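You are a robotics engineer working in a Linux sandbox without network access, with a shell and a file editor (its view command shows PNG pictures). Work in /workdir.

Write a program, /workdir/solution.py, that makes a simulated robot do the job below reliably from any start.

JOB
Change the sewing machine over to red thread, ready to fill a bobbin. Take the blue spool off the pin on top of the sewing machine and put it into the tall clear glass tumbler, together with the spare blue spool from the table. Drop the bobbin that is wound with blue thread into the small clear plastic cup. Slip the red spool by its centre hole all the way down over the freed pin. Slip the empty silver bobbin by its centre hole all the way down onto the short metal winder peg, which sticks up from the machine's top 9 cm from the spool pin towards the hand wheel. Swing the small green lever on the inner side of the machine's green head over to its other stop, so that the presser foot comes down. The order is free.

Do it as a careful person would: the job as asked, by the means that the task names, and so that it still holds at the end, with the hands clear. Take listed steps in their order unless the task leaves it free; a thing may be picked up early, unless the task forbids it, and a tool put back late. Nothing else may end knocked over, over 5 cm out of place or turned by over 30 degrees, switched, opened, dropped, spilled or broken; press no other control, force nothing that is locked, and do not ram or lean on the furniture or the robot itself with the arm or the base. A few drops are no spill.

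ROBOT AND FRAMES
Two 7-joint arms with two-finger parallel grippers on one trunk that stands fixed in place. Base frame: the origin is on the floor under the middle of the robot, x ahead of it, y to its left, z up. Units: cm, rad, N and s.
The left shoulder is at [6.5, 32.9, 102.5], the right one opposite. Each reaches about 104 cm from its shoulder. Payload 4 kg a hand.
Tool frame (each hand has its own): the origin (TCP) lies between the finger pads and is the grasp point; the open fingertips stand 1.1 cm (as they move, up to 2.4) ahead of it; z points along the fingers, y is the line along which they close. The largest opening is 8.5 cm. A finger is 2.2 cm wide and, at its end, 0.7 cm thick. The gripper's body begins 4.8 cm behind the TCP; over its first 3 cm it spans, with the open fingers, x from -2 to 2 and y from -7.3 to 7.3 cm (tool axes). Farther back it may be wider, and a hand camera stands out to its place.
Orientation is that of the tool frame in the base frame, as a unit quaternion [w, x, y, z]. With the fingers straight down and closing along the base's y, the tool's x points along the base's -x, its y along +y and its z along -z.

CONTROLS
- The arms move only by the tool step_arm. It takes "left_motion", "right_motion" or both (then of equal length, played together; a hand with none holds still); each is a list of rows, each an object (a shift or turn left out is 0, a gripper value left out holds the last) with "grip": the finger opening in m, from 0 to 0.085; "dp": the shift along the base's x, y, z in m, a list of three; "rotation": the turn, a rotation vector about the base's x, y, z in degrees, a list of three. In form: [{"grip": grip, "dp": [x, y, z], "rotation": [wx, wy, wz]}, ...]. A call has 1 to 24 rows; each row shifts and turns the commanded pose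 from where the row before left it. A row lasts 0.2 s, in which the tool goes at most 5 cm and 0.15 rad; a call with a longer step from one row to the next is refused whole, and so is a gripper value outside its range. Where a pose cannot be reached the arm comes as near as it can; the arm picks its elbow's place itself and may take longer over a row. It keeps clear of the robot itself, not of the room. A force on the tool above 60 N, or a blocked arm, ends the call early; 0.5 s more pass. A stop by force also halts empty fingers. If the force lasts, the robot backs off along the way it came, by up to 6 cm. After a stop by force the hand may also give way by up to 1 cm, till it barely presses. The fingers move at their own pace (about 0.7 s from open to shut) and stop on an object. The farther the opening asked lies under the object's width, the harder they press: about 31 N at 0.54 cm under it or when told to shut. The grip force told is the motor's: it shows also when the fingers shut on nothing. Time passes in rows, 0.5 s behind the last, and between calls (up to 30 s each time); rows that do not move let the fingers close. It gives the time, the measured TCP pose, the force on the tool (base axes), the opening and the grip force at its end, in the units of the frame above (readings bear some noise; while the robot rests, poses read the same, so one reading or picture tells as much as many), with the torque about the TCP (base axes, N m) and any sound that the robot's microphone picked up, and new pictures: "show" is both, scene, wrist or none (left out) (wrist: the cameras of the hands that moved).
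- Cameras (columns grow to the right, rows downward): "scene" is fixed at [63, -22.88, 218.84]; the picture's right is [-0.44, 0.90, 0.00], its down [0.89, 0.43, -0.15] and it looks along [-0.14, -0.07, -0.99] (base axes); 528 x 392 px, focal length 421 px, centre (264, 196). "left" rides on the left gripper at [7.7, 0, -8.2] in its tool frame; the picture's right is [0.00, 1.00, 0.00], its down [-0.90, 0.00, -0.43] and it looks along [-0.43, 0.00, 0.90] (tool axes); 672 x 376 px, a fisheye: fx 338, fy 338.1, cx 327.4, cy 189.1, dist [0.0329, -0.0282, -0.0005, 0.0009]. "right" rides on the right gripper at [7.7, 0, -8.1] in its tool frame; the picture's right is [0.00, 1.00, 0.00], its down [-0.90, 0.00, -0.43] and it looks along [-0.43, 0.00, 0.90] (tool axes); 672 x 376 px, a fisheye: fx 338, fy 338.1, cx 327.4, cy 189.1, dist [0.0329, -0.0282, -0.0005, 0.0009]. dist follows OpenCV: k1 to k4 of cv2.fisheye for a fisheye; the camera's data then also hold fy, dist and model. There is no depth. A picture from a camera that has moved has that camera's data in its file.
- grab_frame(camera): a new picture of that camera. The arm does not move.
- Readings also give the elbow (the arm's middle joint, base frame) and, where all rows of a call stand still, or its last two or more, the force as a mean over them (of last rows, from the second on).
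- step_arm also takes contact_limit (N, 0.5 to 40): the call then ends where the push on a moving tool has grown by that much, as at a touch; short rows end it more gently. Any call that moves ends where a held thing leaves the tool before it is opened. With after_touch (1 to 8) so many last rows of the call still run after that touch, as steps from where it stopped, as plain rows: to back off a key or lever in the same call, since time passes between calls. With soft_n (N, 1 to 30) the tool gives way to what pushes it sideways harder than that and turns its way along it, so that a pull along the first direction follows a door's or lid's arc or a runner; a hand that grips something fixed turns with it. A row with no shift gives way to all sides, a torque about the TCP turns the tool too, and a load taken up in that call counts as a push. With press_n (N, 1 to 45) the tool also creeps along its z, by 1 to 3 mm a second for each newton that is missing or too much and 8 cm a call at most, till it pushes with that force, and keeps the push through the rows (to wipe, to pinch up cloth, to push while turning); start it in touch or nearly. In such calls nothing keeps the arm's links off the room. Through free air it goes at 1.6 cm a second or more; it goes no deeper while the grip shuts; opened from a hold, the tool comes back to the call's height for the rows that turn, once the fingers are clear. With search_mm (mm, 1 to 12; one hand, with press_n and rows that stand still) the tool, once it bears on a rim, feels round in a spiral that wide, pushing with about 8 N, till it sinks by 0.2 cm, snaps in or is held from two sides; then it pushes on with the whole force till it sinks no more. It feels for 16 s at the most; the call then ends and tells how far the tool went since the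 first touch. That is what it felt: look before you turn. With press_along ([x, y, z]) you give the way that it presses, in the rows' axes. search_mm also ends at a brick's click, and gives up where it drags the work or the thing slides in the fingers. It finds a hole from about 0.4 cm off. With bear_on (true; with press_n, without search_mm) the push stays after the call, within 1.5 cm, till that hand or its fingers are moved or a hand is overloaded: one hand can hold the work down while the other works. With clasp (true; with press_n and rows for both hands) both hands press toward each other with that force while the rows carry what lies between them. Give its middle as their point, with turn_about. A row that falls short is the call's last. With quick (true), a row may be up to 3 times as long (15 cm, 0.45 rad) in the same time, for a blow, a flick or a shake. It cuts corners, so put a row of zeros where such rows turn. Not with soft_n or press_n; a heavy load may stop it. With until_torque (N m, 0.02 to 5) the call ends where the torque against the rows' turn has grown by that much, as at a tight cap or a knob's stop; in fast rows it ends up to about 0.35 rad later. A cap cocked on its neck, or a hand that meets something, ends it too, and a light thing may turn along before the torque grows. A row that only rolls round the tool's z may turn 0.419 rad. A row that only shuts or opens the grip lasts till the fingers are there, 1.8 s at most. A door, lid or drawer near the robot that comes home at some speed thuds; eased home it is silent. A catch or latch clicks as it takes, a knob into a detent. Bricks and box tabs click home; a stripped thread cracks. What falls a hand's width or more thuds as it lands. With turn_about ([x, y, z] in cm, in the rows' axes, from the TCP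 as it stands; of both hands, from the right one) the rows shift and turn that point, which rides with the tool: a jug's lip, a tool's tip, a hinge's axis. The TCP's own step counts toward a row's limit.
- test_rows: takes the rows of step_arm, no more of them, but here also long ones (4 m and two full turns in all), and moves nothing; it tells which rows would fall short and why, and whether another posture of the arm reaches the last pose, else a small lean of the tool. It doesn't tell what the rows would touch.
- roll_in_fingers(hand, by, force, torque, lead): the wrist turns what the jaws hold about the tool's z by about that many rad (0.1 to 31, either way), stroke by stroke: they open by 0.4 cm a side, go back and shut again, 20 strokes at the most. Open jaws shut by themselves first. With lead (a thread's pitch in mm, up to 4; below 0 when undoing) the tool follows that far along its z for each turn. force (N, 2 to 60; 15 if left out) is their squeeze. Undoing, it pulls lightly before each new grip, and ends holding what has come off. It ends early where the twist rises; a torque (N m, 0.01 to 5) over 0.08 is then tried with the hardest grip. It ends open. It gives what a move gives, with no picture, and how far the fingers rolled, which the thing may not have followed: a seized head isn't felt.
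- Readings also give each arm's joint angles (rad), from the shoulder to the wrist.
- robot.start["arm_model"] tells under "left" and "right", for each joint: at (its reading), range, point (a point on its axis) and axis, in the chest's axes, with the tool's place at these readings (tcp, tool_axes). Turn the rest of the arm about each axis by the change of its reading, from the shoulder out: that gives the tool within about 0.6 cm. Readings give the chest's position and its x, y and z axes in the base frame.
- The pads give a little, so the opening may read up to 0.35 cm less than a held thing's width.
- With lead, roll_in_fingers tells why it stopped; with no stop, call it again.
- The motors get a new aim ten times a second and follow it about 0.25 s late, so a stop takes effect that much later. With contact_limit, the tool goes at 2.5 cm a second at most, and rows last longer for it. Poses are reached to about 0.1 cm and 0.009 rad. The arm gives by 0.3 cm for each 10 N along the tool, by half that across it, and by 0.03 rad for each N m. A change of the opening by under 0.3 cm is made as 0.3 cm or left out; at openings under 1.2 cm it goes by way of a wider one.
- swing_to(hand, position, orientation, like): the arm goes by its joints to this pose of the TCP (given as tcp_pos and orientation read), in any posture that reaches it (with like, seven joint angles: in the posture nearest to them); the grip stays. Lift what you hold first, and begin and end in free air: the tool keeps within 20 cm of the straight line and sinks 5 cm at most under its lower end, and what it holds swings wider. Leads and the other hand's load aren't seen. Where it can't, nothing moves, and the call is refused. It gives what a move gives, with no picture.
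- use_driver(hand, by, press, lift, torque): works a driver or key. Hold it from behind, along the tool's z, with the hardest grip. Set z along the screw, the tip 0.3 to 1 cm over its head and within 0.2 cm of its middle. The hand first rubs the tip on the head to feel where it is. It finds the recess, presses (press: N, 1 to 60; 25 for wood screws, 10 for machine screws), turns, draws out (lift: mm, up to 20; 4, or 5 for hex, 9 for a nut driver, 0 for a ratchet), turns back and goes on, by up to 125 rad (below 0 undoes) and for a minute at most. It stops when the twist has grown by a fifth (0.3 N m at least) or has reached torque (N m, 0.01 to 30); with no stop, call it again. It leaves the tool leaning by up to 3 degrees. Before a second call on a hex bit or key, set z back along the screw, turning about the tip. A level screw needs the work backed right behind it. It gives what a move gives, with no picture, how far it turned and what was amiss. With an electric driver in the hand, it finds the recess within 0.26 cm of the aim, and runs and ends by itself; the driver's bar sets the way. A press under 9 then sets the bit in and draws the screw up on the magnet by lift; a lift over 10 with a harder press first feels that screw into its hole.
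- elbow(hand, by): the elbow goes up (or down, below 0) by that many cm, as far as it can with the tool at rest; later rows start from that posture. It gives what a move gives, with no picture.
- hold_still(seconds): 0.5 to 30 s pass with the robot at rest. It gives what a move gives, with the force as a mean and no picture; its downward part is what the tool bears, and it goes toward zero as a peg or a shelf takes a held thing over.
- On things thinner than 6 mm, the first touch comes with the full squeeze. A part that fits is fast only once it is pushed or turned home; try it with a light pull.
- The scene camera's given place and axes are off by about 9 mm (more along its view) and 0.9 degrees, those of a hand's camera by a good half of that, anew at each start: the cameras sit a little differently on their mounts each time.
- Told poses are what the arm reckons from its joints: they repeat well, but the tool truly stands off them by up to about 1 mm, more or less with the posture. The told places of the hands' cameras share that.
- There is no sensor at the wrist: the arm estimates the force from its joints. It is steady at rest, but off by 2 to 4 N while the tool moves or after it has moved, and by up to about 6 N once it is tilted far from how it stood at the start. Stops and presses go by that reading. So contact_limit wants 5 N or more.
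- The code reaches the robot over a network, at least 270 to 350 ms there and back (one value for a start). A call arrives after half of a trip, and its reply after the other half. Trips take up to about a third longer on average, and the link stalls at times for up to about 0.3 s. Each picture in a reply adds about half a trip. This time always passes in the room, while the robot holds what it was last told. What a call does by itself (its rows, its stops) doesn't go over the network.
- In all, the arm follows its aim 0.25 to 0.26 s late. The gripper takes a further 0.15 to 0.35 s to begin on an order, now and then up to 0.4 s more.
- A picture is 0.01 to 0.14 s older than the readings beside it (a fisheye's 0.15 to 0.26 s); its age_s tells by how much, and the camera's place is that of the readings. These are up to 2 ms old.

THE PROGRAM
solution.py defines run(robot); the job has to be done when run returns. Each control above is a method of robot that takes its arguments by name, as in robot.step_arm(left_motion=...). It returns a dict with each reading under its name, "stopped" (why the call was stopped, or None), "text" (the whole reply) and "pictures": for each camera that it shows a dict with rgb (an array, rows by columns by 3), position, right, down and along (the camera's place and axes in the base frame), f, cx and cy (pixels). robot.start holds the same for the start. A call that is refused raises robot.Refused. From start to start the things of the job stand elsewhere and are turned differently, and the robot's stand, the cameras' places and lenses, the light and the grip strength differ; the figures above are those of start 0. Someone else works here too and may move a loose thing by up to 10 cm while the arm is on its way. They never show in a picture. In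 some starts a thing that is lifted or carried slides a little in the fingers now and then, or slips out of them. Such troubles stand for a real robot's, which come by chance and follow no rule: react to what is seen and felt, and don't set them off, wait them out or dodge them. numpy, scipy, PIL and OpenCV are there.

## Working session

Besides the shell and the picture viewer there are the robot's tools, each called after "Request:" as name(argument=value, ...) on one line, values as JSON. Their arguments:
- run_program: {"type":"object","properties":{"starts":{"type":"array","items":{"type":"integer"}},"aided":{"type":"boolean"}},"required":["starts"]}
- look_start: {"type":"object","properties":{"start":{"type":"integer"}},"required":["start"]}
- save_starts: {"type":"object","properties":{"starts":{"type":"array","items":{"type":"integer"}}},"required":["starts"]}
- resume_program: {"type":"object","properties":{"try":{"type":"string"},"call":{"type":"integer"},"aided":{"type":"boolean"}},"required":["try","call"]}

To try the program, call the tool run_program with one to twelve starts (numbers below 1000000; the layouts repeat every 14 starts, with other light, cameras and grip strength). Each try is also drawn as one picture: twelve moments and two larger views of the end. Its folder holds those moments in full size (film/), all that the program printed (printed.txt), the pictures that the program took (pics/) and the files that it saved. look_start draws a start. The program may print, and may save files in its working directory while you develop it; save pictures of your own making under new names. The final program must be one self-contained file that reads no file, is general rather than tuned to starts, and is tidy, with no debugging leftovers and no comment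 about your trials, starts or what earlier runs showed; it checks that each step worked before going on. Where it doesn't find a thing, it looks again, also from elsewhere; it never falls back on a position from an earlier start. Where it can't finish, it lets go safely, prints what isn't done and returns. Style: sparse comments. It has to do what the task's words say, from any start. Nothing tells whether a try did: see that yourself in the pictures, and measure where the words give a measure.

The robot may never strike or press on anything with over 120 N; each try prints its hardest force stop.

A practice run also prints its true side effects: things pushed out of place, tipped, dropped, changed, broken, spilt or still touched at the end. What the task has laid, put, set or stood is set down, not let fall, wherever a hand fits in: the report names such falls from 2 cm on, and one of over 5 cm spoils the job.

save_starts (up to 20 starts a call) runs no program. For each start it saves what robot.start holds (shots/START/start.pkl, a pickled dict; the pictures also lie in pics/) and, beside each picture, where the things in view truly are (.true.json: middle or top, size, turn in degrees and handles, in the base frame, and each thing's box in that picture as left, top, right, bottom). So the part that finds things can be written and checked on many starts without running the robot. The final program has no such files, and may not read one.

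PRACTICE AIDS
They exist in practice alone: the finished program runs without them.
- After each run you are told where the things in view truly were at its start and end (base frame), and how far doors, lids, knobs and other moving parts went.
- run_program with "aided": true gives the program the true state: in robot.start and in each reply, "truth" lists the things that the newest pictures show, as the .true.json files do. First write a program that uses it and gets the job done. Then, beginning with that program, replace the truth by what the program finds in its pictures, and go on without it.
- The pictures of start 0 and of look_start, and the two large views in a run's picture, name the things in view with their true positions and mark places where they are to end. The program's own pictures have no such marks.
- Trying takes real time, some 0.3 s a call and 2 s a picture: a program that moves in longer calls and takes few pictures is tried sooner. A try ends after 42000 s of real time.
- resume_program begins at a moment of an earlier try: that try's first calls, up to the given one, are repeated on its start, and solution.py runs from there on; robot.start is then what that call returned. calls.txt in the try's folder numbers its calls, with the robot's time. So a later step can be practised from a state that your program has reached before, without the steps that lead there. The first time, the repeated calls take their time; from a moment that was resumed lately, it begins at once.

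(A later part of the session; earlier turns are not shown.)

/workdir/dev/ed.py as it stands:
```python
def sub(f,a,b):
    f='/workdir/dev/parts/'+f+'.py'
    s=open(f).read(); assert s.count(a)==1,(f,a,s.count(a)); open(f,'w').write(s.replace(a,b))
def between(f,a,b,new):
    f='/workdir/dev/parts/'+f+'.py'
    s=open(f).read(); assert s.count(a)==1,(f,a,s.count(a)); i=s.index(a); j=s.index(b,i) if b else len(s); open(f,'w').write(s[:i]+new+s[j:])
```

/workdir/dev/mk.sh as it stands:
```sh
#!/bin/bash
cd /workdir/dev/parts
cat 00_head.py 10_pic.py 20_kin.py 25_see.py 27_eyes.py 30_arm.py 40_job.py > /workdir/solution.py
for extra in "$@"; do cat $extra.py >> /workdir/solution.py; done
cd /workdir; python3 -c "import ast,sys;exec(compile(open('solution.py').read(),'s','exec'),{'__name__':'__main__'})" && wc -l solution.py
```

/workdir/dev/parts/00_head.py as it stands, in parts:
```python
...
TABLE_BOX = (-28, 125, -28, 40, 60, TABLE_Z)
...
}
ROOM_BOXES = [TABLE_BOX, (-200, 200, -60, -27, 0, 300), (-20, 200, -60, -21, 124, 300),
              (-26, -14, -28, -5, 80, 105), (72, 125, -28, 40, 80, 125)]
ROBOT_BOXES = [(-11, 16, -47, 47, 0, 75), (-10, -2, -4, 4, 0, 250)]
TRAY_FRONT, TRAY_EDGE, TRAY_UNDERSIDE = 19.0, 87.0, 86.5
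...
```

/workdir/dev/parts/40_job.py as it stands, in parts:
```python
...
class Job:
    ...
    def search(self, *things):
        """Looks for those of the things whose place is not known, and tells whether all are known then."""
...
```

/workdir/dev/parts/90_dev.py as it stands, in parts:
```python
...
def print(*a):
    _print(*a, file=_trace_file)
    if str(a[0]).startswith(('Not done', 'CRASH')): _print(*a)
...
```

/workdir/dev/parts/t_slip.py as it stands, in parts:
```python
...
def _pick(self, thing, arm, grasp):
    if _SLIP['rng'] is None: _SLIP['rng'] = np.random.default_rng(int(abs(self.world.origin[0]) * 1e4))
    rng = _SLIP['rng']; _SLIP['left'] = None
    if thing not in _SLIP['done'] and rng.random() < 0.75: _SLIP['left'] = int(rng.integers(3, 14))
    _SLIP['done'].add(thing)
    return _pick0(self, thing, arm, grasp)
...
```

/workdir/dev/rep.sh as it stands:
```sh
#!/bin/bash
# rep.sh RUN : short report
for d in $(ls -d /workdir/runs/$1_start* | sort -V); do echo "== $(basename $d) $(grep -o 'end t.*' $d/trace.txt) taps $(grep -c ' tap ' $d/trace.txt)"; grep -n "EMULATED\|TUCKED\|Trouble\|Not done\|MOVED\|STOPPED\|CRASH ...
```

View /workdir/runs/031_start49/film.png

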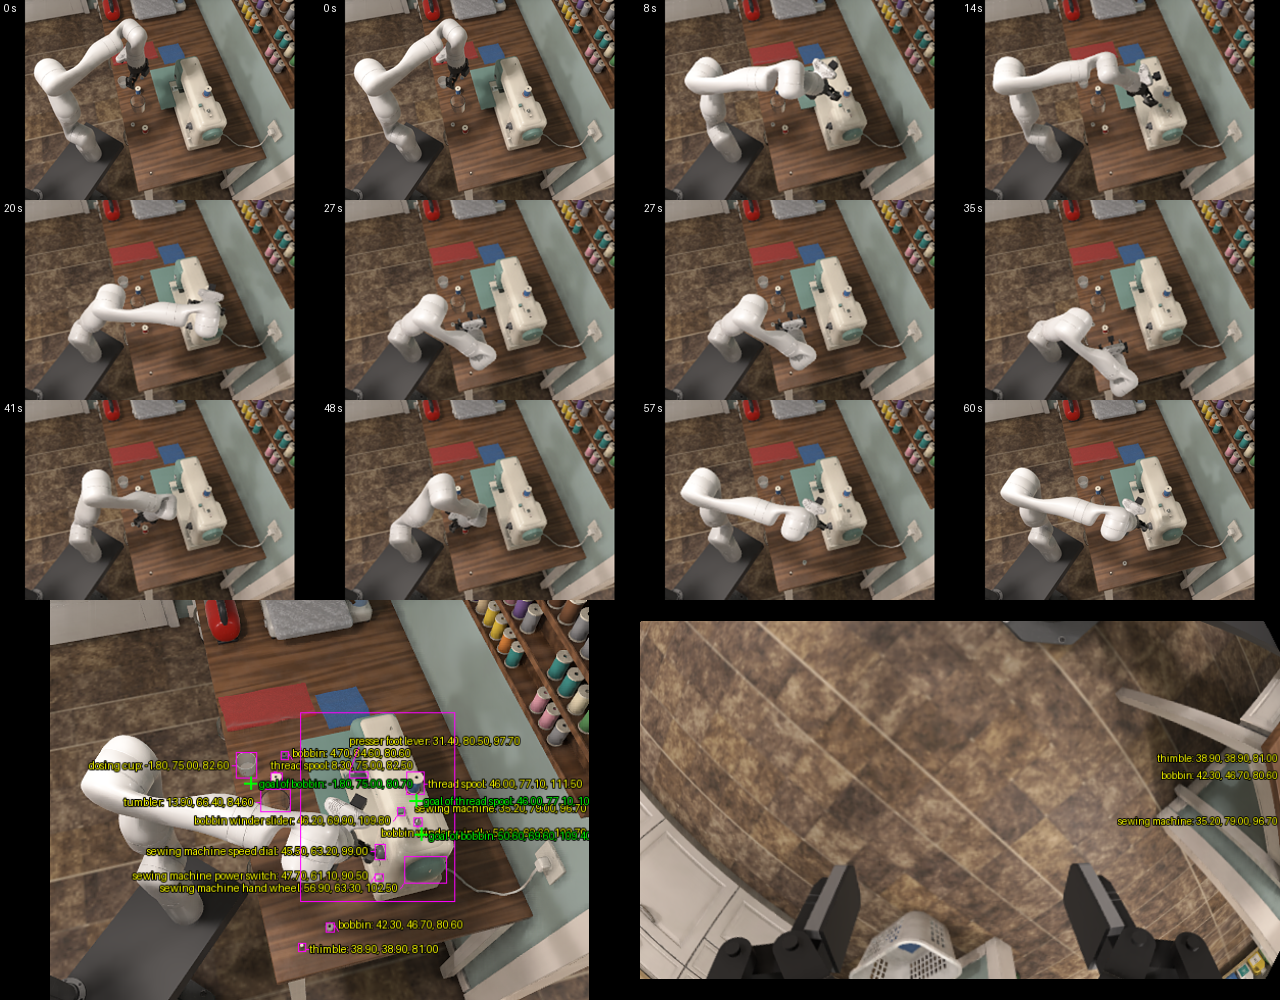

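```bash
cd /workdir/dev; cat > p2.py <<'E'
from ed import *
between('00_head',"ROOM_BOXES = [","ROBOT_BOXES",'''ROOM_BOXES = [TABLE_BOX, (-200, 200, -60, -27, 0, 300), (-20, 200, -60, -21, 124, 300),
              (-26, -14, -28, -5, 80, 105), (72, 125, -28, 40, 80, 125), (-23, -21, 31, 33, 80, 82.2)]
''')
sub('t_slip',"int(rng.integers(3, 14))","int(rng.integers(3, 24))")
sub('t_slip',"< 0.75","< 0.5")
E
python3 p2.py; ./mk.sh 90_dev t_slip
```

```text
1928 solution.py
```

Request:
run_program(starts=[60,61,62,63,64,66], aided=true)

```text
start 60: the program ran to its end; ended at 1737 s after 609 calls; force stops 0; side effects: spool in use on the floor; spool in use was dropped, not set down; picture: runs/032_start60/film.png
truly, at the start (base frame, cm): thread spool middle [47.0, -57.0, 111.5], turned 90.0 degrees; tumbler middle [63.7, -22.8, 84.6], turned 169.0 degrees; thread spool middle [72.0, -24.5, 82.5], turned 80.0 degrees; bobbin middle [83.9, -26.7, 80.6], turned -144.0 degrees; dosing cup middle [88.2, -43.0, 82.6], turned -64.0 degrees; thread spool middle [44.2, -22.6, 82.5], turned -134.0 degrees; spool pin top [47.0, -57.0, 109.1], turned 180.0 degrees; bobbin middle [50.0, -29.4, 80.6], turned 167.0 degrees; bobbin winder top [38.5, -55.0, 109.4], turned 180.0 degrees; presser foot lever middle [59.7, -49.1, 97.7], turned to 50.0 degrees (shut 0.0, open 50.0); sewing machine hand wheel middle [29.6, -55.0, 102.5], turned to -0.0 degrees (shut 0.0, open 360.0); sewing machine plug middle [25.0, -83.7, 100.0], turned -180.0 degrees; bobbin winder spindle middle [38.5, -55.0, 109.7], turned to 0.0 degrees (shut 0.0, open 360.0); bobbin winder slider middle [41.8, -52.1, 109.8], slid to 0.0 (shut 0.0, open 2.0); sewing machine speed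 dial middle [37.5, -46.9, 99.0], turned to 55.0 degrees (shut 0.0, open 110.0); sewing machine cord middle [28.2, -76.4, 84.1]
truly, at the end (base frame, cm): tumbler middle [63.7, -22.8, 84.6], turned 169.0 degrees; thread spool middle [62.5, -21.9, 83.7], turned 77.0 degrees; bobbin middle [87.9, -42.9, 81.0], turned 44.0 degrees; dosing cup middle [88.2, -43.0, 82.6], turned -65.0 degrees; thread spool middle [47.1, -57.0, 111.5], turned -44.0 degrees; spool pin top [47.0, -57.0, 109.1], turned -180.0 degrees; bobbin middle [38.5, -55.0, 110.0], turned 121.0 degrees; bobbin winder top [38.5, -55.0, 109.4], turned -180.0 degrees; presser foot lever middle [59.7, -49.2, 96.0], turned to -0.0 degrees (shut 0.0, open 50.0); sewing machine hand wheel middle [29.6, -55.0, 102.5], turned to 0.0 degrees (shut 0.0, open 360.0); sewing machine plug middle [25.0, -83.7, 100.0], turned -180.0 degrees; bobbin winder slider middle [41.8, -52.1, 109.8], slid to 0.0 (shut 0.0, open 2.0); sewing machine speed dial middle [37.5, -46.9, 99.0], turned to 55.0 degrees (shut 0.0, open 110.0); sewing machine cord middle [28.2, -76.4, 84.1]; sewing machine power switch middle [34.5, -46.9, 90.5], turned to -0.0 degrees (shut 0.0, open 50.0); sewing machine middle [56.0, -50.8, 96.7], turned -180.0 degrees
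truly, parts that move: presser foot lever turns from 0 (shut) to 50 (open) degrees: 50 at the start, -0 to 50 on the way, -0 at the end; sewing machine hand wheel turns from 0 (shut) to 360 (open) degrees: -0 at the start, -0 to -0 on the way, 0 at the end; bobbin winder spindle turns from 0 (shut) to 360 (open) degrees: 0 at the start, -0.2 to 0.4 on the way, 0.3 at the end; bobbin winder slider slides from 0 (shut) to 20 (open) mm: 0 at the start, 0 to 0 on the way, 0 at the end; sewing machine speed dial turns from 0 (shut) to 110 (open) degrees: 55 at the start, 55 to 55 on the way, 55 at the end; sewing machine power switch turns from 0 (shut) to 50 (open) degrees: -0 at the start, -0 to -0 on the way, -0 at the end; needle drawer slides from 0 (shut) to 336 (open) mm: 0 at the start, 0 to 0 on the way, 0 at the end; sewing machine run button slides from 0 (shut) to 3 (open) mm: -0 at the start, -0 to -0 on the way, -0 at the end
Not done: blue spool from the pin into the tumbler

start 61: the program ran to its end; ended at 831 s after 390 calls; force stops 0; side effects: none; picture: runs/032_start61/film.png
truly, at the start (base frame, cm): thread spool middle [73.5, -56.6, 111.5], turned 135.0 degrees; tumbler middle [69.7, -11.7, 84.6], turned 48.0 degrees; thread spool middle [72.6, -19.3, 82.5], turned -156.0 degrees; bobbin middle [79.7, -16.2, 80.6], turned -67.0 degrees; dosing cup middle [80.4, -7.4, 82.6], turned -106.0 degrees; thread spool middle [52.8, -36.8, 82.5], turned -9.0 degrees; spool pin top [73.5, -56.6, 109.1], turned -135.0 degrees; bobbin middle [56.9, -28.5, 80.6], turned 72.0 degrees; bobbin winder top [66.1, -61.2, 109.4], turned -135.0 degrees; presser foot lever middle [76.9, -42.0, 97.7], turned to 50.0 degrees (shut 0.0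, open 50.0); sewing machine speed dial middle [59.6, -56.1, 99.0], turned to 55.0 degrees (shut 0.0, open 110.0); thimble middle [35.4, -49.5, 81.0], turned 135.0 degrees; bobbin winder slider middle [66.4, -56.8, 109.8], slid to 0.0 (shut 0.0, open 2.0); sewing machine power switch middle [57.6, -58.3, 90.5], turned to -0.0 degrees (shut 0.0, open 50.0); bobbin winder spindle middle [66.1, -61.2, 109.7], turned to 0.0 degrees (shut 0.0, open 360.0); sewing machine hand wheel middle [59.8, -67.5, 102.5], turned to -0.0 degrees (shut 0.0, open 360.0)
truly, at the end (base frame, cm): thread spool middle [69.8, -10.0, 83.7], turned -139.0 degrees; tumbler middle [69.7, -11.7, 84.6], turned 48.0 degrees; thread spool middle [69.3, -13.0, 83.7], turned -174.0 degrees; bobbin middle [79.4, -8.0, 81.3], turned 115.0 degrees; dosing cup middle [80.4, -7.4, 82.6], turned -106.0 degrees; thread spool middle [73.5, -56.6, 111.5], turned 179.0 degrees; spool pin top [73.5, -56.6, 109.1], turned -135.0 degrees; bobbin middle [66.1, -61.2, 110.0], turned 30.0 degrees; bobbin winder top [66.1, -61.2, 109.4], turned -133.0 degrees; presser foot lever middle [77.0, -42.1, 96.0], turned to -0.0 degrees (shut 0.0, open 50.0); sewing machine speed dial middle [59.6, -56.1, 99.0], turned to 55.0 degrees (shut 0.0, open 110.0); thimble middle [35.4, -49.5, 81.0], turned 135.0 degrees; bobbin winder slider middle [66.4, -56.8, 109.8], slid to 0.0 (shut 0.0, open 2.0); sewing machine power switch middle [57.6, -58.3, 90.5], turned to -0.0 degrees (shut 0.0, open 50.0); sewing machine hand wheel middle [59.8, -67.5, 102.5], turned to 0.0 degrees (shut 0.0, open 360.0)
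truly, parts that move: presser foot lever turns from 0 (shut) to 50 (open) degrees: 50 at the start, -0 to 50 on the way, -0 at the end; sewing machine speed dial turns from 0 (shut) to 110 (open) degrees: 55 at the start, 55 to 55 on the way, 55 at the end; bobbin winder slider slides from 0 (shut) to 20 (open) mm: 0 at the start, 0 to 0 on the way, 0 at the end; sewing machine power switch turns from 0 (shut) to 50 (open) degrees: -0 at the start, -0 to -0 on the way, -0 at the end; bobbin winder spindle turns from 0 (shut) to 360 (open) degrees: 0 at the start, -7.1 to 3.8 on the way, 1.9 at the end; sewing machine hand wheel turns from 0 (shut) to 360 (open) degrees: -0 at the start, -0 to -0 on the way, 0 at the end; sewing machine run button slides from 0 (shut) to 3 (open) mm: -0 at the start, -0 to -0 on the way, -0 at the end; bobbin cover slides from 0 (shut) to 36 (open) mm: 0 at the start, 0 to 0 on the way, 0 at the end

start 62: the program ran to its end; ended at 807 s after 354 calls; force stops 0; side effects: none; picture: runs/032_start62/film.png
truly, at the start (base frame, cm): thread spool middle [87.0, 27.0, 111.5], turned 180.0 degrees; tumbler middle [53.0, 40.7, 84.6], turned 85.0 degrees; thread spool middle [62.7, 58.5, 82.5], turned 3.0 degrees; bobbin middle [66.8, 65.1, 80.6], turned 83.0 degrees; dosing cup middle [73.1, 67.9, 82.6], turned -119.0 degrees; thread spool middle [58.6, 26.8, 82.5], turned -163.0 degrees; spool pin top [87.0, 27.0, 109.1], turned -90.0 degrees; bobbin middle [59.1, 33.7, 80.6], turned -144.0 degrees; bobbin winder top [85.0, 18.5, 109.4], turned -90.0 degrees; presser foot lever middle [79.1, 39.7, 97.7], turned to 50.0 degrees (shut 0.0, open 50.0); sewing machine speed dial middle [76.9, 17.5, 99.0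], turned to 55.0 degrees (shut 0.0, open 110.0); sewing machine run button middle [78.1, 46.0, 98.5], slid to -0.0 (shut 0.0, open 0.3)
truly, at the end (base frame, cm): thread spool middle [54.2, 41.7, 83.7], turned -144.0 degrees; tumbler middle [53.0, 40.7, 84.6], turned 85.0 degrees; thread spool middle [51.8, 40.0, 83.7], turned -2.0 degrees; bobbin middle [73.7, 69.0, 81.0], turned 102.0 degrees; dosing cup middle [73.1, 67.8, 82.6], turned -119.0 degrees; thread spool middle [87.0, 27.1, 111.5], turned 168.0 degrees; spool pin top [87.0, 27.0, 109.1], turned -90.0 degrees; bobbin middle [85.0, 18.5, 110.0], turned -165.0 degrees; bobbin winder top [85.0, 18.5, 109.4], turned 45.0 degrees; presser foot lever middle [79.2, 39.7, 96.0], turned to -0.0 degrees (shut 0.0, open 50.0); sewing machine speed dial middle [76.9, 17.5, 99.0], turned to 55.0 degrees (shut 0.0, open 110.0); sewing machine run button middle [78.1, 46.0, 98.5], slid to -0.0 (shut 0.0, open 0.3)
truly, parts that move: presser foot lever turns from 0 (shut) to 50 (open) degrees: 50 at the start, -0 to 50 on the way, -0 at the end; sewing machine speed dial turns from 0 (shut) to 110 (open) degrees: 55 at the start, 55 to 55 on the way, 55 at the end; sewing machine run button slides from 0 (shut) to 3 (open) mm: -0 at the start, -0 to -0 on the way, -0 at the end; bobbin winder slider slides from 0 (shut) to 20 (open) mm: 0 at the start, 0 to 0 on the way, 0 at the end; bobbin winder spindle turns from 0 (shut) to 360 (open) degrees: 0 at the start, 0 to 164 on the way, 134.8 at the end; sewing machine hand wheel turns from 0 (shut) to 360 (open) degrees: -0 at the start, -0 to -0 on the way, -0 at the end; sewing machine power switch turns from 0 (shut) to 50 (open) degrees: -0 at the start, -0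 to -0 on the way, -0 at the end; needle drawer slides from 0 (shut) to 336 (open) mm: 0 at the start, 0 to 0 on the way, 0 at the end

start 63: the program ran to its end; ended at 2194 s after 776 calls; force stops 0; side effects: empty bobbin was dropped, not set down; picture: runs/032_start63/film.png
truly, at the start (base frame, cm): thread spool middle [46.0, 77.1, 111.5], turned -135.0 degrees; tumbler middle [13.9, 66.4, 84.6], turned 39.0 degrees; thread spool middle [8.3, 75.0, 82.5], turned -147.0 degrees; bobbin middle [4.7, 84.6, 80.6], turned -107.0 degrees; dosing cup middle [-1.8, 75.0, 82.6], turned 14.0 degrees; thread spool middle [24.5, 56.7, 82.5], turned 173.0 degrees; spool pin top [46.0, 77.1, 109.1], turned -45.0 degrees; bobbin middle [16.8, 56.4, 80.6], turned 165.0 degrees; bobbin winder top [50.6, 69.6, 109.4], turned -45.0 degrees; presser foot lever middle [31.4, 80.5, 97.7], turned to 50.0 degrees (shut 0.0, open 50.0); sewing machine run button middle [26.3, 84.2, 98.5], slid to -0.0 (shut 0.0, open 0.3); bobbin winder slider middle [46.2, 69.9, 109.8], slid to 0.0 (shut 0.0, open 2.0); sewing machine speed dial middle [45.5, 63.2, 99.0], turned to 55.0 degrees (shut 0.0, open 110.0); bobbin cover middle [26.7, 84.0, 87.6], slid to 0.0 (shut 0.0, open 3.6); sewing machine middle [35.2, 79.0, 96.7], turned -45.0 degrees; bobbin winder spindle middle [50.6, 69.6, 109.7], turned to 0.0 degrees (shut 0.0, open 360.0)
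truly, at the end (base frame, cm): thread spool middle [13.3, 65.0, 83.7], turned 56.0 degrees; tumbler middle [13.9, 66.4, 84.6], turned 39.0 degrees; thread spool middle [14.5, 67.7, 83.7], turned -147.0 degrees; bobbin middle [-3.1, 74.8, 81.0], turned -131.0 degrees; dosing cup middle [-1.8, 75.0, 82.6], turned 14.0 degrees; thread spool middle [45.9, 77.1, 111.5], turned -44.0 degrees; spool pin top [46.0, 77.1, 109.1], turned -45.0 degrees; bobbin winder top [50.6, 69.7, 109.4], turned -45.0 degrees; presser foot lever middle [31.5, 80.6, 96.0], turned to -0.0 degrees (shut 0.0, open 50.0); sewing machine run button middle [26.3, 84.2, 98.5], slid to -0.0 (shut 0.0, open 0.3); bobbin winder slider middle [46.2, 69.9, 109.8], slid to 0.0 (shut 0.0, open 2.0); sewing machine speed dial middle [45.5, 63.2, 99.0], turned to 55.0 degrees (shut 0.0, open 110.0); bobbin cover middle [26.8, 84.0, 87.6], slid to 0.0 (shut 0.0, open 3.6); sewing machine middle [35.2, 79.0, 96.7], turned -45.0 degrees; bobbin winder spindle middle [50.6, 69.7, 109.7], turned to 0.0 degrees (shut 0.0, open 360.0); sewing machine power switch middle [47.7, 61.1, 90.5], turned to -0.0 degrees (shut 0.0, open 50.0)
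truly, parts that move: presser foot lever turns from 0 (shut) to 50 (open) degrees: 50 at the start, -0 to 50 on the way, -0 at the end; sewing machine run button slides from 0 (shut) to 3 (open) mm: -0 at the start, -0 to -0 on the way, -0 at the end; bobbin winder slider slides from 0 (shut) to 20 (open) mm: 0 at the start, 0 to 0 on the way, 0 at the end; sewing machine speed dial turns from 0 (shut) to 110 (open) degrees: 55 at the start, 55 to 55 on the way, 55 at the end; bobbin cover slides from 0 (shut) to 36 (open) mm: 0 at the start, 0 to 0 on the way, 0 at the end; bobbin winder spindle turns from 0 (shut) to 360 (open) degrees: 0 at the start, 0 to 0 on the way, 0 at the end; sewing machine hand wheel turns from 0 (shut) to 360 (open) degrees: -0 at the start, -0 to -0 on the way, -0 at the end; sewing machine power switch turns from 0 (shut) to 50 (open) degrees: -0 at the start, -0 to -0 on the way, -0 at the end
Not done: empty bobbin onto the winder peg

start 64: the program ran to its end; ended at 671 s after 328 calls; force stops 0; side effects: none; picture: runs/032_start64/film.png
truly, at the start (base frame, cm): thread spool middle [12.0, -92.0, 111.5], turned 90.0 degrees; tumbler middle [29.2, -58.9, 84.6], turned 178.0 degrees; thread spool middle [40.1, -63.0, 82.5], turned -115.0 degrees; bobbin middle [45.0, -68.3, 80.6], turned -1.0 degrees; dosing cup middle [52.4, -68.5, 82.6], turned 57.0 degrees; thread spool middle [10.5, -64.2, 82.5], turned 152.0 degrees; spool pin top [12.0, -92.0, 109.1], turned 180.0 degrees; bobbin middle [19.2, -62.3, 80.6], turned -15.0 degrees; bobbin winder top [3.5, -90.0, 109.4], turned 180.0 degrees; presser foot lever middle [24.7, -84.1, 97.7], turned to 50.0 degrees (shut 0.0, open 50.0); bobbin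 winder slider middle [6.8, -87.1, 109.8], slid to 0.0 (shut 0.0, open 2.0); sewing machine speed dial middle [2.5, -81.9, 99.0], turned to 55.0 degrees (shut 0.0, open 110.0); bobbin winder spindle middle [3.5, -90.0, 109.7], turned to 0.0 degrees (shut 0.0, open 360.0); sewing machine hand wheel middle [-5.4, -90.0, 102.5], turned to -0.0 degrees (shut 0.0, open 360.0); sewing machine power switch middle [-0.5, -81.9, 90.5], turned to -0.0 degrees (shut 0.0, open 50.0); sewing machine middle [21.0, -85.8, 96.7], turned 180.0 degrees
truly, at the end (base frame, cm): thread spool middle [27.7, -59.5, 83.7], turned 123.0 degrees; tumbler middle [29.1, -58.9, 84.6], turned 177.0 degrees; thread spool middle [30.4, -58.3, 83.7], turned -130.0 degrees; bobbin middle [51.7, -69.1, 81.0], turned 79.0 degrees; dosing cup middle [52.4, -68.5, 82.6], turned 57.0 degrees; thread spool middle [12.0, -92.0, 111.5], turned 91.0 degrees; spool pin top [12.0, -92.0, 109.1], turned -180.0 degrees; bobbin middle [3.5, -90.0, 110.0], turned -45.0 degrees; bobbin winder top [3.5, -90.0, 109.4], turned -164.0 degrees; presser foot lever middle [24.7, -84.2, 96.0], turned to -0.0 degrees (shut 0.0, open 50.0); bobbin winder slider middle [6.8, -87.1, 109.8], slid to 0.0 (shut 0.0, open 2.0); sewing machine speed dial middle [2.5, -81.9, 99.0], turned to 55.0 degrees (shut 0.0, open 110.0); bobbin winder spindle middle [3.5, -90.0, 109.7], turned to 15.7 degrees (shut 0.0, open 360.0); sewing machine hand wheel middle [-5.4, -90.0, 102.5], turned to -0.0 degrees (shut 0.0, open 360.0); sewing machine power switch middle [-0.5, -81.9, 90.5], turned to -0.0 degrees (shut 0.0, open 50.0); sewing machine middle [21.0, -85.8, 96.7], turned -180.0 degrees
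truly, parts that move: presser foot lever turns from 0 (shut) to 50 (open) degrees: 50 at the start, -0 to 50 on the way, -0 at the end; bobbin winder slider slides from 0 (shut) to 20 (open) mm: 0 at the start, 0 to 0 on the way, 0 at the end; sewing machine speed dial turns from 0 (shut) to 110 (open) degrees: 55 at the start, 55 to 55 on the way, 55 at the end; bobbin winder spindle turns from 0 (shut) to 360 (open) degrees: 0 at the start, -2.5 to 15.8 on the way, 15.7 at the end; sewing machine hand wheel turns from 0 (shut) to 360 (open) degrees: -0 at the start, -0 to -0 on the way, -0 at the end; sewing machine power switch turns from 0 (shut) to 50 (open) degrees: -0 at the start, -0 to -0 on the way, -0 at the end; sewing machine run button slides from 0 (shut) to 3 (open) mm: -0 at the start, -0 to -0 on the way, -0 at the end; bobbin cover slides from 0 (shut) to 36 (open) mm: 0 at the start, 0 to 0 on the way, 0 at the end

start 66: the program ran to its end; ended at 1384 s after 530 calls; force stops 0; side effects: none; picture: runs/032_start66/film.png
truly, at the start (base frame, cm): thread spool middle [80.6, -14.1, 111.5], turned 135.0 degrees; tumbler middle [68.7, 15.4, 84.6], turned 153.0 degrees; thread spool middle [76.5, 30.8, 82.5], turned -54.0 degrees; bobbin middle [88.4, 29.4, 80.6], turned -130.0 degrees; dosing cup middle [99.0, 26.2, 82.6], turned 51.0 degrees; thread spool middle [51.5, 3.0, 82.5], turned -108.0 degrees; spool pin top [80.6, -14.1, 109.1], turned -135.0 degrees; bobbin middle [63.6, 5.6, 80.6], turned -4.0 degrees; bobbin winder top [73.2, -18.7, 109.4], turned -135.0 degrees; presser foot lever middle [84.0, 0.4, 97.7], turned to 50.0 degrees (shut 0.0, open 50.0); sewing machine hand wheel middle [66.9, -25.1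, 102.5], turned to -0.0 degrees (shut 0.0, open 360.0); sewing machine speed dial middle [66.7, -13.7, 99.0], turned to 55.0 degrees (shut 0.0, open 110.0); bobbin winder spindle middle [73.2, -18.7, 109.7], turned to 0.0 degrees (shut 0.0, open 360.0); sewing machine power switch middle [64.6, -15.8, 90.5], turned to -0.0 degrees (shut 0.0, open 50.0); bobbin winder slider middle [73.5, -14.4, 109.8], slid to 0.0 (shut 0.0, open 2.0); thimble middle [42.4, -7.1, 81.0], turned 135.0 degrees
truly, at the end (base frame, cm): thread spool middle [70.1, 16.2, 83.7], turned -157.0 degrees; tumbler middle [68.7, 15.5, 84.6], turned 153.0 degrees; thread spool middle [67.5, 14.8, 83.7], turned -65.0 degrees; bobbin middle [99.9, 25.3, 81.3], turned -147.0 degrees; dosing cup middle [99.0, 26.2, 82.6], turned 51.0 degrees; thread spool middle [80.6, -14.2, 111.5], turned -30.0 degrees; spool pin top [80.6, -14.1, 109.1], turned -135.0 degrees; bobbin middle [65.4, 11.5, 80.9], turned -101.0 degrees; bobbin winder top [73.2, -18.7, 109.4], turned -135.0 degrees; presser foot lever middle [84.1, 0.4, 96.0], turned to -0.0 degrees (shut 0.0, open 50.0); sewing machine hand wheel middle [66.9, -25.1, 102.5], turned to 0.0 degrees (shut 0.0, open 360.0); sewing machine speed dial middle [66.7, -13.7, 99.0], turned to 55.0 degrees (shut 0.0, open 110.0); bobbin winder spindle middle [73.2, -18.7, 109.7], turned to -0.0 degrees (shut 0.0, open 360.0); sewing machine power switch middle [64.6, -15.8, 90.5], turned to -0.0 degrees (shut 0.0, open 50.0); bobbin winder slider middle [73.5, -14.4, 109.8], slid to 0.0 (shut 0.0, open 2.0); thimble middle [42.4, -7.1, 81.0], turned 135.0 degrees
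truly, parts that move: presser foot lever turns from 0 (shut) to 50 (open) degrees: 50 at the start, -0 to 50 on the way, -0 at the end; sewing machine hand wheel turns from 0 (shut) to 360 (open) degrees: -0 at the start, -0 to -0 on the way, 0 at the end; sewing machine speed dial turns from 0 (shut) to 110 (open) degrees: 55 at the start, 55 to 55 on the way, 55 at the end; bobbin winder spindle turns from 0 (shut) to 360 (open) degrees: 0 at the start, 0 to 0 on the way, -0 at the end; sewing machine power switch turns from 0 (shut) to 50 (open) degrees: -0 at the start, -0 to -0 on the way, -0 at the end; bobbin winder slider slides from 0 (shut) to 20 (open) mm: 0 at the start, 0 to 0 on the way, 0 at the end; sewing machine run button slides from 0 (shut) to 3 (open) mm: -0 at the start, -0 to -0 on the way, -0 at the end; bobbin cover slides from 0 (shut) to 36 (open) mm: 0 at the start, 0 to 0 on the way, 0 at the end
Not done: empty bobbin onto the winder peg
```

```bash
cd /workdir/dev; ./rep.sh 032 24 | grep -v "SOUND\|^[0-9]*:lose\|left the fingers"
```

```text
== 032_start60 end t 1736.8 taps 4
50:EMULATED SLIP blue spool [12.37 37.53 97.99] op 0.0
122:Trouble: the spool is not in the tumbler
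133:EMULATED SLIP red spool [ -0.49  11.85 114.67] op 0.0
140:shift_aside red spool   t 382.0
234:EMULATED SLIP blue bobbin [39.91 37.45 88.75] op 0.0
332:Trouble: the spool is not in the tumbler
402:Trouble: the spool is not in the tumbler
472:Trouble: the spool is not in the tumbler
542:Trouble: the spool is not in the tumbler
545:Not done: blue spool from the pin into the tumbler
== 032_start61 end t 830.8 taps 6
37:EMULATED SLIP blue spool [28.37 34.06 92.38] op 0.0
110:EMULATED SLIP blue spool [ -0.89   8.69 120.12] op 0.0
148:EMULATED SLIP red spool [-1.25 28.5  90.41] op 0.0
155:shift_aside red spool   t 430.0
164:   REFUSED it found no way there; nothing moved
165:   REFUSED it found no way there; nothing moved
180:   STOPPED stopped in row 8 (right hand): the held thing left the tool; the commanded pose is now the measured one t 503.5
194:EMULATED SLIP empty bobbin [-12.46  12.08 115.42] op 0.0
240:shift_aside blue bobbin   t 621.3
263:   STOPPED stopped in row 7 (right hand): the held thing left the tool; the commanded pose is now the measured one t 682.4
== 032_start62 end t 806.5 taps 78
37:EMULATED SLIP blue spool [13.59 34.56 92.89] op 0.0
249:Trouble: the hole was not found
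== 032_start63 end t 2193.8 taps 5
29:EMULATED SLIP blue spool [15.13 29.72 97.12] op 0.0
125:EMULATED SLIP red spool [ -0.22  28.25 104.28] op 0.0
132:shift_aside red spool   t 422.4
141:   STOPPED stopped (left hand): the held thing left the tool; the commanded pose is now the measured one t 453.9
143:Trouble: the left hand did not arrive: stopped (left hand): the held thing left the tool; the commanded pose is now the measured one
155:EMULATED SLIP empty bobbin [-10.58  23.95 115.35] op 0.0
162:shift_aside empty bobbin   t 493.8
226:Trouble: the way keeps changing
253:shift_aside red spool   t 818.4
309:shift_aside empty bobbin   t 932.9
366:Trouble: the empty bobbin is not to be found
411:shift_aside empty bobbin   t 1317.6
472:Trouble: the empty bobbin is not to be found
== 032_start64 end t 670.6 taps 4
37:EMULATED SLIP blue spool [18.21 33.28 92.37] op 0.0
110:   REFUSED it found no way there; nothing moved
111:   REFUSED it found no way there; nothing moved
112:   REFUSED it found no way there; nothing moved
113:   REFUSED it found no way there; nothing moved
114:   REFUSED it found no way there; nothing moved
115:   REFUSED it found no way there; nothing moved
116:   REFUSED it found no way there; nothing moved
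117:   REFUSED it found no way there; nothing moved
118:Trouble: no clear way leads there
136:   REFUSED it found no way there; nothing moved
137:   REFUSED it found no way there; nothing moved
138:   REFUSED it found no way there; nothing moved
139:   REFUSED it found no way there; nothing moved
140:   REFUSED it found no way there; nothing moved
141:   REFUSED it found no way there; nothing moved
142:   REFUSED it found no way there; nothing moved
143:   REFUSED it found no way there; nothing moved
144:Trouble: no clear way leads there
== 032_start66 end t 1384.3 taps 10
16:   MOVED empty bobbin [-23.64 -22.3    0.  ]
61:EMULATED SLIP blue spool [ -1.29  16.33 119.92] op 0.0
68:shift_aside blue spool   t 171.2
161:EMULATED SLIP empty bobbin [ 1.67 26.96 90.04] op 0.0
220:Trouble: the empty bobbin is not to be found
301:Trouble: the empty bobbin is not to be found
358:Trouble: the empty bobbin is not to be found
415:Trouble: the empty bobbin is not to be found
472:Trouble: the empty bobbin is not to be found
475:Not done: empty bobbin onto the winder peg
```

```bash
cd /workdir/runs; sed -n 163,186p 032_start62/trace.txt | cut -c1-170; sed -n 187,248p 032_start62/trace.txt | sed 's/.*tap \[\([^]]*\)\].*/(\1)/' | tr -s ' ' | tr '\n' ' '; echo; sed -n 249,280p 032_start62/trace.txt | cut -c1-170
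```

```text
mount_bobbin t 410.8
    choose ([('l', 45)], ('left', 45)) cpu0.2
pick empty bobbin left tilt45 t 410.8
    reach left az -35 q [ 0.73  0.52  0.26  1.84  0.88  0.92 -2.08] cpu0.3
  [60] t416 _pick.pick.approach l cpu0.4: tumbler[ 0.   -0.01] empty_bobbin[0.02 0.04] yaw 0.0
  [61] t419 _pick.pick.approach l cpu0.4: tumbler[0.05 0.  ] empty_bobbin[0.03 0.03] yaw 0.0
    feel False left [-0.06 -0.01  0.03] cpu0.0
    load[62] [-0.78  0.    2.14] pitch 45.0 change [0.01 0.   0.01] 0.0 op 2.03 err [-0.01  0.04  0.02] tilt 0 believed 0
    reach left az -75 q [ 0.39  0.68  0.02  0.83  0.5   1.02 -0.76] cpu0.3
    load[63] [-0.77 -0.03  2.15] pitch 45.0 change [ 0.01 -0.03  0.01] 0.0 op 2.03 err [ 0.06  0.05 -0.05] tilt 0 believed 0
  [63] t431 mount_bobbin.thread.approach l cpu0.5: winder_peg[0.07 0.03] yaw 0.0
    load[64] [-0.81  0.02  2.12] pitch 45.0 change [-0.03  0.05 -0.03] 0.0 op 2.03 err [ 0.01 -0.02  0.06] tilt 0 believed 0
  [64] t434 mount_bobbin.thread.approach l cpu0.5:  yaw 0.0
find_hole [ -8.45   2.78 113.89]  t 435.5
      tap [0.22 0.03 0.7 ] [-1.2 -0.3 -0.1]
    creep True left [ 0.04 -0.    0.86] lag [ 0.04 -0.    0.28] F [0.2 0.6 2.1] cpu0.0
      tap [ 0.   -0.07 -0.01] [-0.1  0.4  3. ]
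      tap [-0.07  0.04 -0.  ] [ 0.5 -2.9  2.6]
      tap [ 0.02  0.02 -0.03] [0.6 0.1 1.7]
      tap [-0.03 -0.06 -0.03] [-0.6 -0.5  2.5]
      tap [ 0.    0.04 -0.01] [-0.5 -0.3  2.9]
      tap [ 0.08 -0.03 -0.01] [0.8 0.1 3.5]
      tap [-0.03  0.04 -0.01] [-0.9 -1.3  2.8]
      tap [-0.05  0.01 -0.01] [ 0.6 -0.8  2.5]
( 0. -0.1 0.02) ( 0.08 -0.01 -0. ) ( 0.02 0.08 -0.01) ( 0.01 -0.08 -0.03) ( 0.05 -0. -0.04) (-0.15 -0.05 -0.02) (-0.14 -0.06 -0.02) (-0.08 -0.01 -0.01) ( 0.15 0.1 -0.01) (-0.02 -0.06 -0.01) ( 0.1 0.07 -0. ) (-0.02 0.13 -0. ) ( 0.01 -0.02 -0. ) ( 0.06 -0.1 -0.01) (-0.08 -0.1 -0.01) (-0.09 0.15 -0.02) (-0.03 0.08 -0. ) ( 0.07 0.07 -0.01) (-0.19 0.01 -0.01) (-0.15 0.04 -0.01) ( 0.14 -0.01 -0. ) (-0.06 0.11 -0.01) (-0.15 -0.06 -0.01) (-0.06 -0.02 -0. ) ( 0.15 -0.04 -0. ) ( 0.02 0.14 -0. ) (-0.16 -0. -0.01) ( 0.14 -0.02 -0.02) (-0.03 0.06 -0. ) ( 0.1 -0.09 -0.01) (-0.09 0.07 -0.01) (-0.01 -0.14 0.01) ( 0.07 0.13 -0. ) ( 0.05 -0.01 -0. ) (-0.1 -0.08 -0. ) (0.07 0.08 0.02) ( 0.13 -0. -0. ) ( 0.06 -0.24 -0. ) ( 0.04 -0.07 -0.02) ( 0.09 -0.12 -0.02) (-0.09 -0.19 -0. ) (-0.16 0.11 -0.03) ( 0.05 -0.22 -0.01) (-0.08 0.01 0.01) ( 0.03 -0.18 -0.01) (-0.11 -0.15 0.02) ( 0.15 0.02 -0.01) (-0.05 0.27 -0. ) ( 0.06 0.03 -0.02) ( 0. 0.21 -0.01) ( 0.12 -0.14 -0.01) ( 0. -0.13 -0.01) ( 0.01 -0.05 -0. ) ( 0.04 0.21 -0. ) ( 0.1 0.15 -0.01) ( 0.18 -0.06 0.01) (-0.01 -0.16 0.01) (-0.07 -0.01 -0.02) (-0.05 -0.18 -0. ) (-0.16 -0.1 -0.03) (-0.13 0.12 0.01) ( 0.17 0.11 -0. ) 
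Trouble: the hole was not found
recover t 658.7
set_down [-4. 30. 80.] t 660.1
    reach left az -15 q [ 0.79  0.77  0.3   1.39  0.57  1.31 -2.09] cpu0.3
    load[65] [-1.01 -0.02  1.92] pitch 45.0 change [-0.2  -0.04 -0.2 ] 0.0 op 1.79 err [0.05 0.02 0.11] tilt 2 believed 0
  [65] t665 recover.set_down.approach l cpu0.5: tumbler[0.   0.02] yaw 0.0
    load[66] [-1.07 -0.02  1.85] pitch 45.0 change [-0.06 -0.   -0.06] 0.0 op 1.79 err [0.05 0.07 0.08] tilt 2 believed 0
  [66] t668 recover.set_down.approach l cpu0.5:  yaw 0.0
    creep True left [-0.01 -0.02  1.12] lag [-0.01 -0.02  0.22] F [-1.2 -0.6  3.7] cpu0.0
    let_go (array([56.94, 22.75, 80.12]), 3.12) cpu0.0
mount_bobbin t 679.8
    choose ([('l', 45)], ('left', 45)) cpu0.2
pick empty bobbin left tilt45 t 679.8
    reach left az -20 q [ 0.89  0.76  0.28  1.38  0.57  1.34 -2.1 ] cpu0.3
  [67] t683 _pick.pick.approach l cpu0.5: empty_bobbin[-0.04  0.06] yaw 0.0
  [68] t686 _pick.pick.approach l cpu0.4: empty_bobbin[0.09 0.01] yaw 0.0
    feel False left [-0.02 -0.02 -0.  ] cpu0.0
    load[69] [-0.76 -0.    2.17] pitch 45.0 change [ 0.04 -0.    0.04] 0.0 op 1.84 err [-0.02  0.04 -0.  ] tilt 1 believed 0
    reach left az -75 q [ 0.38  0.67  0.    0.84  0.51  1.01 -0.77] cpu0.3
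    load[70] [-0.8   0.06  2.12] pitch 45.0 change [-0.04  0.06 -0.04] 0.0 op 1.84 err [ 0.03  0.04 -0.11] tilt 1 believed 0
  [70] t698 mount_bobbin.thread.approach l cpu0.5: winder_peg[0.04 0.02] yaw 0.0
    load[71] [-0.76  0.01  2.17] pitch 45.0 change [ 0.04 -0.05  0.04] 0.0 op 1.84 err [-0.01  0.01 -0.01] tilt 1 believed 0
  [71] t701 mount_bobbin.thread.approach l cpu0.4:  yaw 0.0
find_hole [ -8.49   2.87 113.89]  t 702.6
      tap [0.18 0.05 0.73] [-1.3 -0.6 -1.6]
    creep True left [-0.04  0.04  0.83] lag [-0.04  0.04  0.39] F [ 1.5 -1.   5.4] cpu0.0
      tap [ 0.03 -0.05 -0.05] [ 0.3 -0.6  3.4]
      tap [-0.    0.08 -0.07] [-1.2 -0.2  2.5]
      tap [-0.06  0.03 -0.04] [ 0.3 -0.9  2.5]
      tap [-0.   -0.02 -0.2 ] [-1.1 -0.1  3.1]
      push 110.94 [-0.05 -0.02  0.52] [-1.1 -0.1  5.9]
      push 110.86 [-0.06  0.01  0.83] [-0.5  1.3  8.1]
```

```bash
cd /workdir/dev; cat > e8.py <<'E'
import re,glob,sys,numpy as np
for r in sys.argv[1:]:
  for f in sorted(glob.glob(f'../runs/{r}*/trace.txt')):
    s=open(f).read()
    for m in re.finditer(r'find_hole \[ *-[789][^\n]*\n(.*?)(let_go|Trouble)',s,re.S):
        b=m[1]; v=lambda t:np.array(t.split(),float)
        taps=[(v(a),v(c)) for a,c in re.findall(r'tap \[([^]]*)\] \[([^]]*)\]',b)]
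        lag=re.search(r'lag \[([^]]*)\]',b); push=[(float(a),v(c)[2],v(d)[2]) for a,c,d in re.findall(r'push (\S+) \[([^]]*)\] \[([^]]*)\]',b)]
        if not taps: continue
        F0=taps[0][1][2]; mid=[p for p in push if 109.8<p[0]<110.7]
        print(f[8:20].ljust(12),'n',len(taps)-1,'lag',v(lag[1])[2],'F',round(np.median([t[1][2] for t in taps[1:-1]] or [v(re.search(r'F \[([^]]*)\]',b)[1])[2]])-F0,1),'last',taps[-1][0],'fric',mid and (round(np.median([p[1] for p in mid]),2),round(np.median([p[2] for p in mid])-F0,1)),'max',push and max(p[2] for p in push))
E
python3 e8.py 025 026 029 030 032 | sed 's/np.float64//g'
```

```text
025_start29/ n 3 lag 0.38 F 7.5 last [-0.07  0.03 -0.3 ] fric ((0.49), (11.0)) max 13.8
025_start38/ n 2 lag 0.28 F 2.4 last [ 0.   -0.02 -0.23] fric ((0.57), (7.8)) max 19.0
026_start40/ n 4 lag 0.37 F 6.6 last [ 0.02  0.03 -0.17] fric ((0.48), (11.2)) max 18.3
026_start41/ n 1 lag 0.25 F 1.6 last [ 0.   -0.07 -0.2 ] fric ((0.41), (3.5)) max 12.6
026_start43/ n 5 lag 0.26 F 3.5 last [-0.03  0.02 -0.35] fric ((0.5), (6.2)) max 11.8
026_start44/ n 2 lag 0.22 F 2.5 last [-0.05  0.01 -0.08] fric ((0.62), (10.1)) max 18.4
026_start45/ n 4 lag 0.35 F 8.1 last [-0.06 -0.   -0.28] fric ((0.25), (5.6)) max 18.5
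026_start46/ n 1 lag 0.39 F 9.9 last [ 0.02  0.   -0.28] fric ((0.42), (10.2)) max 18.9
026_start47/ n 2 lag 0.3 F 3.1 last [ 0.    0.   -0.21] fric ((0.26), (5.2)) max 12.4
029_start42/ n 1 lag 0.36 F 8.6 last [-0.05 -0.06 -0.33] fric ((0.29), (6.8)) max 19.8
030_start105 n 2 lag 0.34 F 6.4 last [ 0.04  0.01 -0.22] fric ((0.33), (4.6)) max 14.8
030_start119 n 4 lag 0.29 F 2.5 last [-0.02 -0.02 -0.2 ] fric ((0.32), (5.4)) max 15.1
030_start125 n 1 lag 0.28 F 4.4 last [ 0.05 -0.03 -0.16] fric ((0.76), (8.5)) max 16.7
030_start48/ n 1 lag 0.36 F 3.1 last [-0.01 -0.01 -0.15] fric ((0.87), (7.7)) max 16.7
030_start49/ n 9 lag 0.26 F 4.4 last [ 0.02 -0.05 -0.09] fric ((0.25), (4.9)) max 11.0
030_start50/ n 4 lag 0.32 F 4.3 last [ 0.02  0.04 -0.13] fric ((0.73), (10.4)) max 23.3
030_start51/ n 7 lag 0.31 F 4.9 last [-0.05 -0.01 -0.22] fric ((0.34), (4.2)) max 12.4
030_start52/ n 1 lag 0.36 F 5.7 last [-0.   -0.07 -0.36] fric ((0.32), (3.4)) max 11.1
030_start53/ n 1 lag 0.38 F 2.9 last [-0.02  0.03 -0.29] fric ((0.48), (4.9)) max 10.0
030_start54/ n 4 lag 0.27 F 6.6 last [-0.08 -0.03 -0.22] fric ((0.36), (7.4)) max 17.4
030_start55/ n 3 lag 0.34 F 3.7 last [ 0.03 -0.1  -0.14] fric ((0.56), (7.8)) max 11.4
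030_start59/ n 4 lag 0.24 F 4.9 last [-0.06  0.02 -0.22] fric ((0.52), (10.0)) max 16.6
032_start60/ n 1 lag 0.32 F 6.9 last [-0.01  0.04 -0.2 ] fric ((0.21), (5.6)) max 24.5
032_start61/ n 3 lag 0.22 F 3.1 last [ 0.02  0.01 -0.22] fric ((0.77), (9.5)) max 19.8
032_start62/ n 70 lag 0.28 F 3.0 last [ 0.17  0.11 -0.  ] fric [] max []
032_start62/ n 4 lag 0.39 F 4.1 last [-0.   -0.02 -0.2 ] fric ((1.14), (12.0)) max 15.6
032_start64/ n 1 lag 0.33 F 4.8 last [-0.01  0.04 -0.27] fric ((0.68), (8.5)) max 13.7
```

```bash
cd /workdir/runs; grep -l "search_mm" */solution.py | tr '\n' ' '; for d in $(grep -l "search_mm" */solution.py | xargs -n1 dirname | tail -6); do echo "== $d"; grep -h -i "search\|spiral\|sank\|felt" $d/printed.txt | cut -c1-260 | head -5; done; grep -h -B3 -A12 "search_mm" $(grep -l "search_mm" */solution.py | tail -1) | head -60
```

```text
012_start3/solution.py == 012_start3
search 44.9 [ 0.03  0.04 -1.88] [-0.5  1.4  0.5] 1.81 stopped in row 3 (right hand): it sank and bears again, or is held from two sides; the commanded pose is now the measured one ([18.5, -85.0, 110.0], 0, -31.0)
stopped in row 3 (right hand): it sank and bears again, or is held from two sides; the commanded pose is now the measured one
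search 54.4 [ 0.01  0.11 -1.92] [-1.3  0.3  1.2] 1.81 stopped in row 3 (right hand): it sank and bears again, or is held from two sides; the commanded pose is now the measured one ([18.5, -85.0, 110.0], 1, -31.0)
['the right tool went since the first touch: [0.0, 0.05, -1.51]', 'stopped in row 3 (right hand): it sank and bears again, or is held from two sides; the commanded pose is now the measured one']
search 77.2 [-0.19  0.12 -0.2 ] [-4.3 -0.6  8.2] 1.81 None ([18.3, -85.0, 111.8], 1, -32.0)
        print(tag,r['t'],np.array(r['right_tcp_pos'])-GOAL,np.array(r['right_wrist_force']),r['right_opening'],r['stopped'],b and (b[0]['centre'],b[0]['tilt'],b[0]['yaw']))
    for k,off in enumerate([(0.06,0),(0,0.1),(-0.12,0.05),(0.1,-0.15),(-0.2,-0.1),(0.05,0.25)]):
        to(GOAL+[*off,0.25]); show(last,'over')
        last=robot.step_arm(right_motion=[{}]*3,press_n=16,press_along=[0,0,-1],search_mm=4)
        show(last,'search')
        if k==0: print(last['text'])
        else: print([l for l in last['text'].split('\n') if not l.startswith(('left','right','chest','t:'))])
        last=robot.step_arm(right_motion=[{'dp':[0,0,0.004]}]*8); show(last,'up')
```

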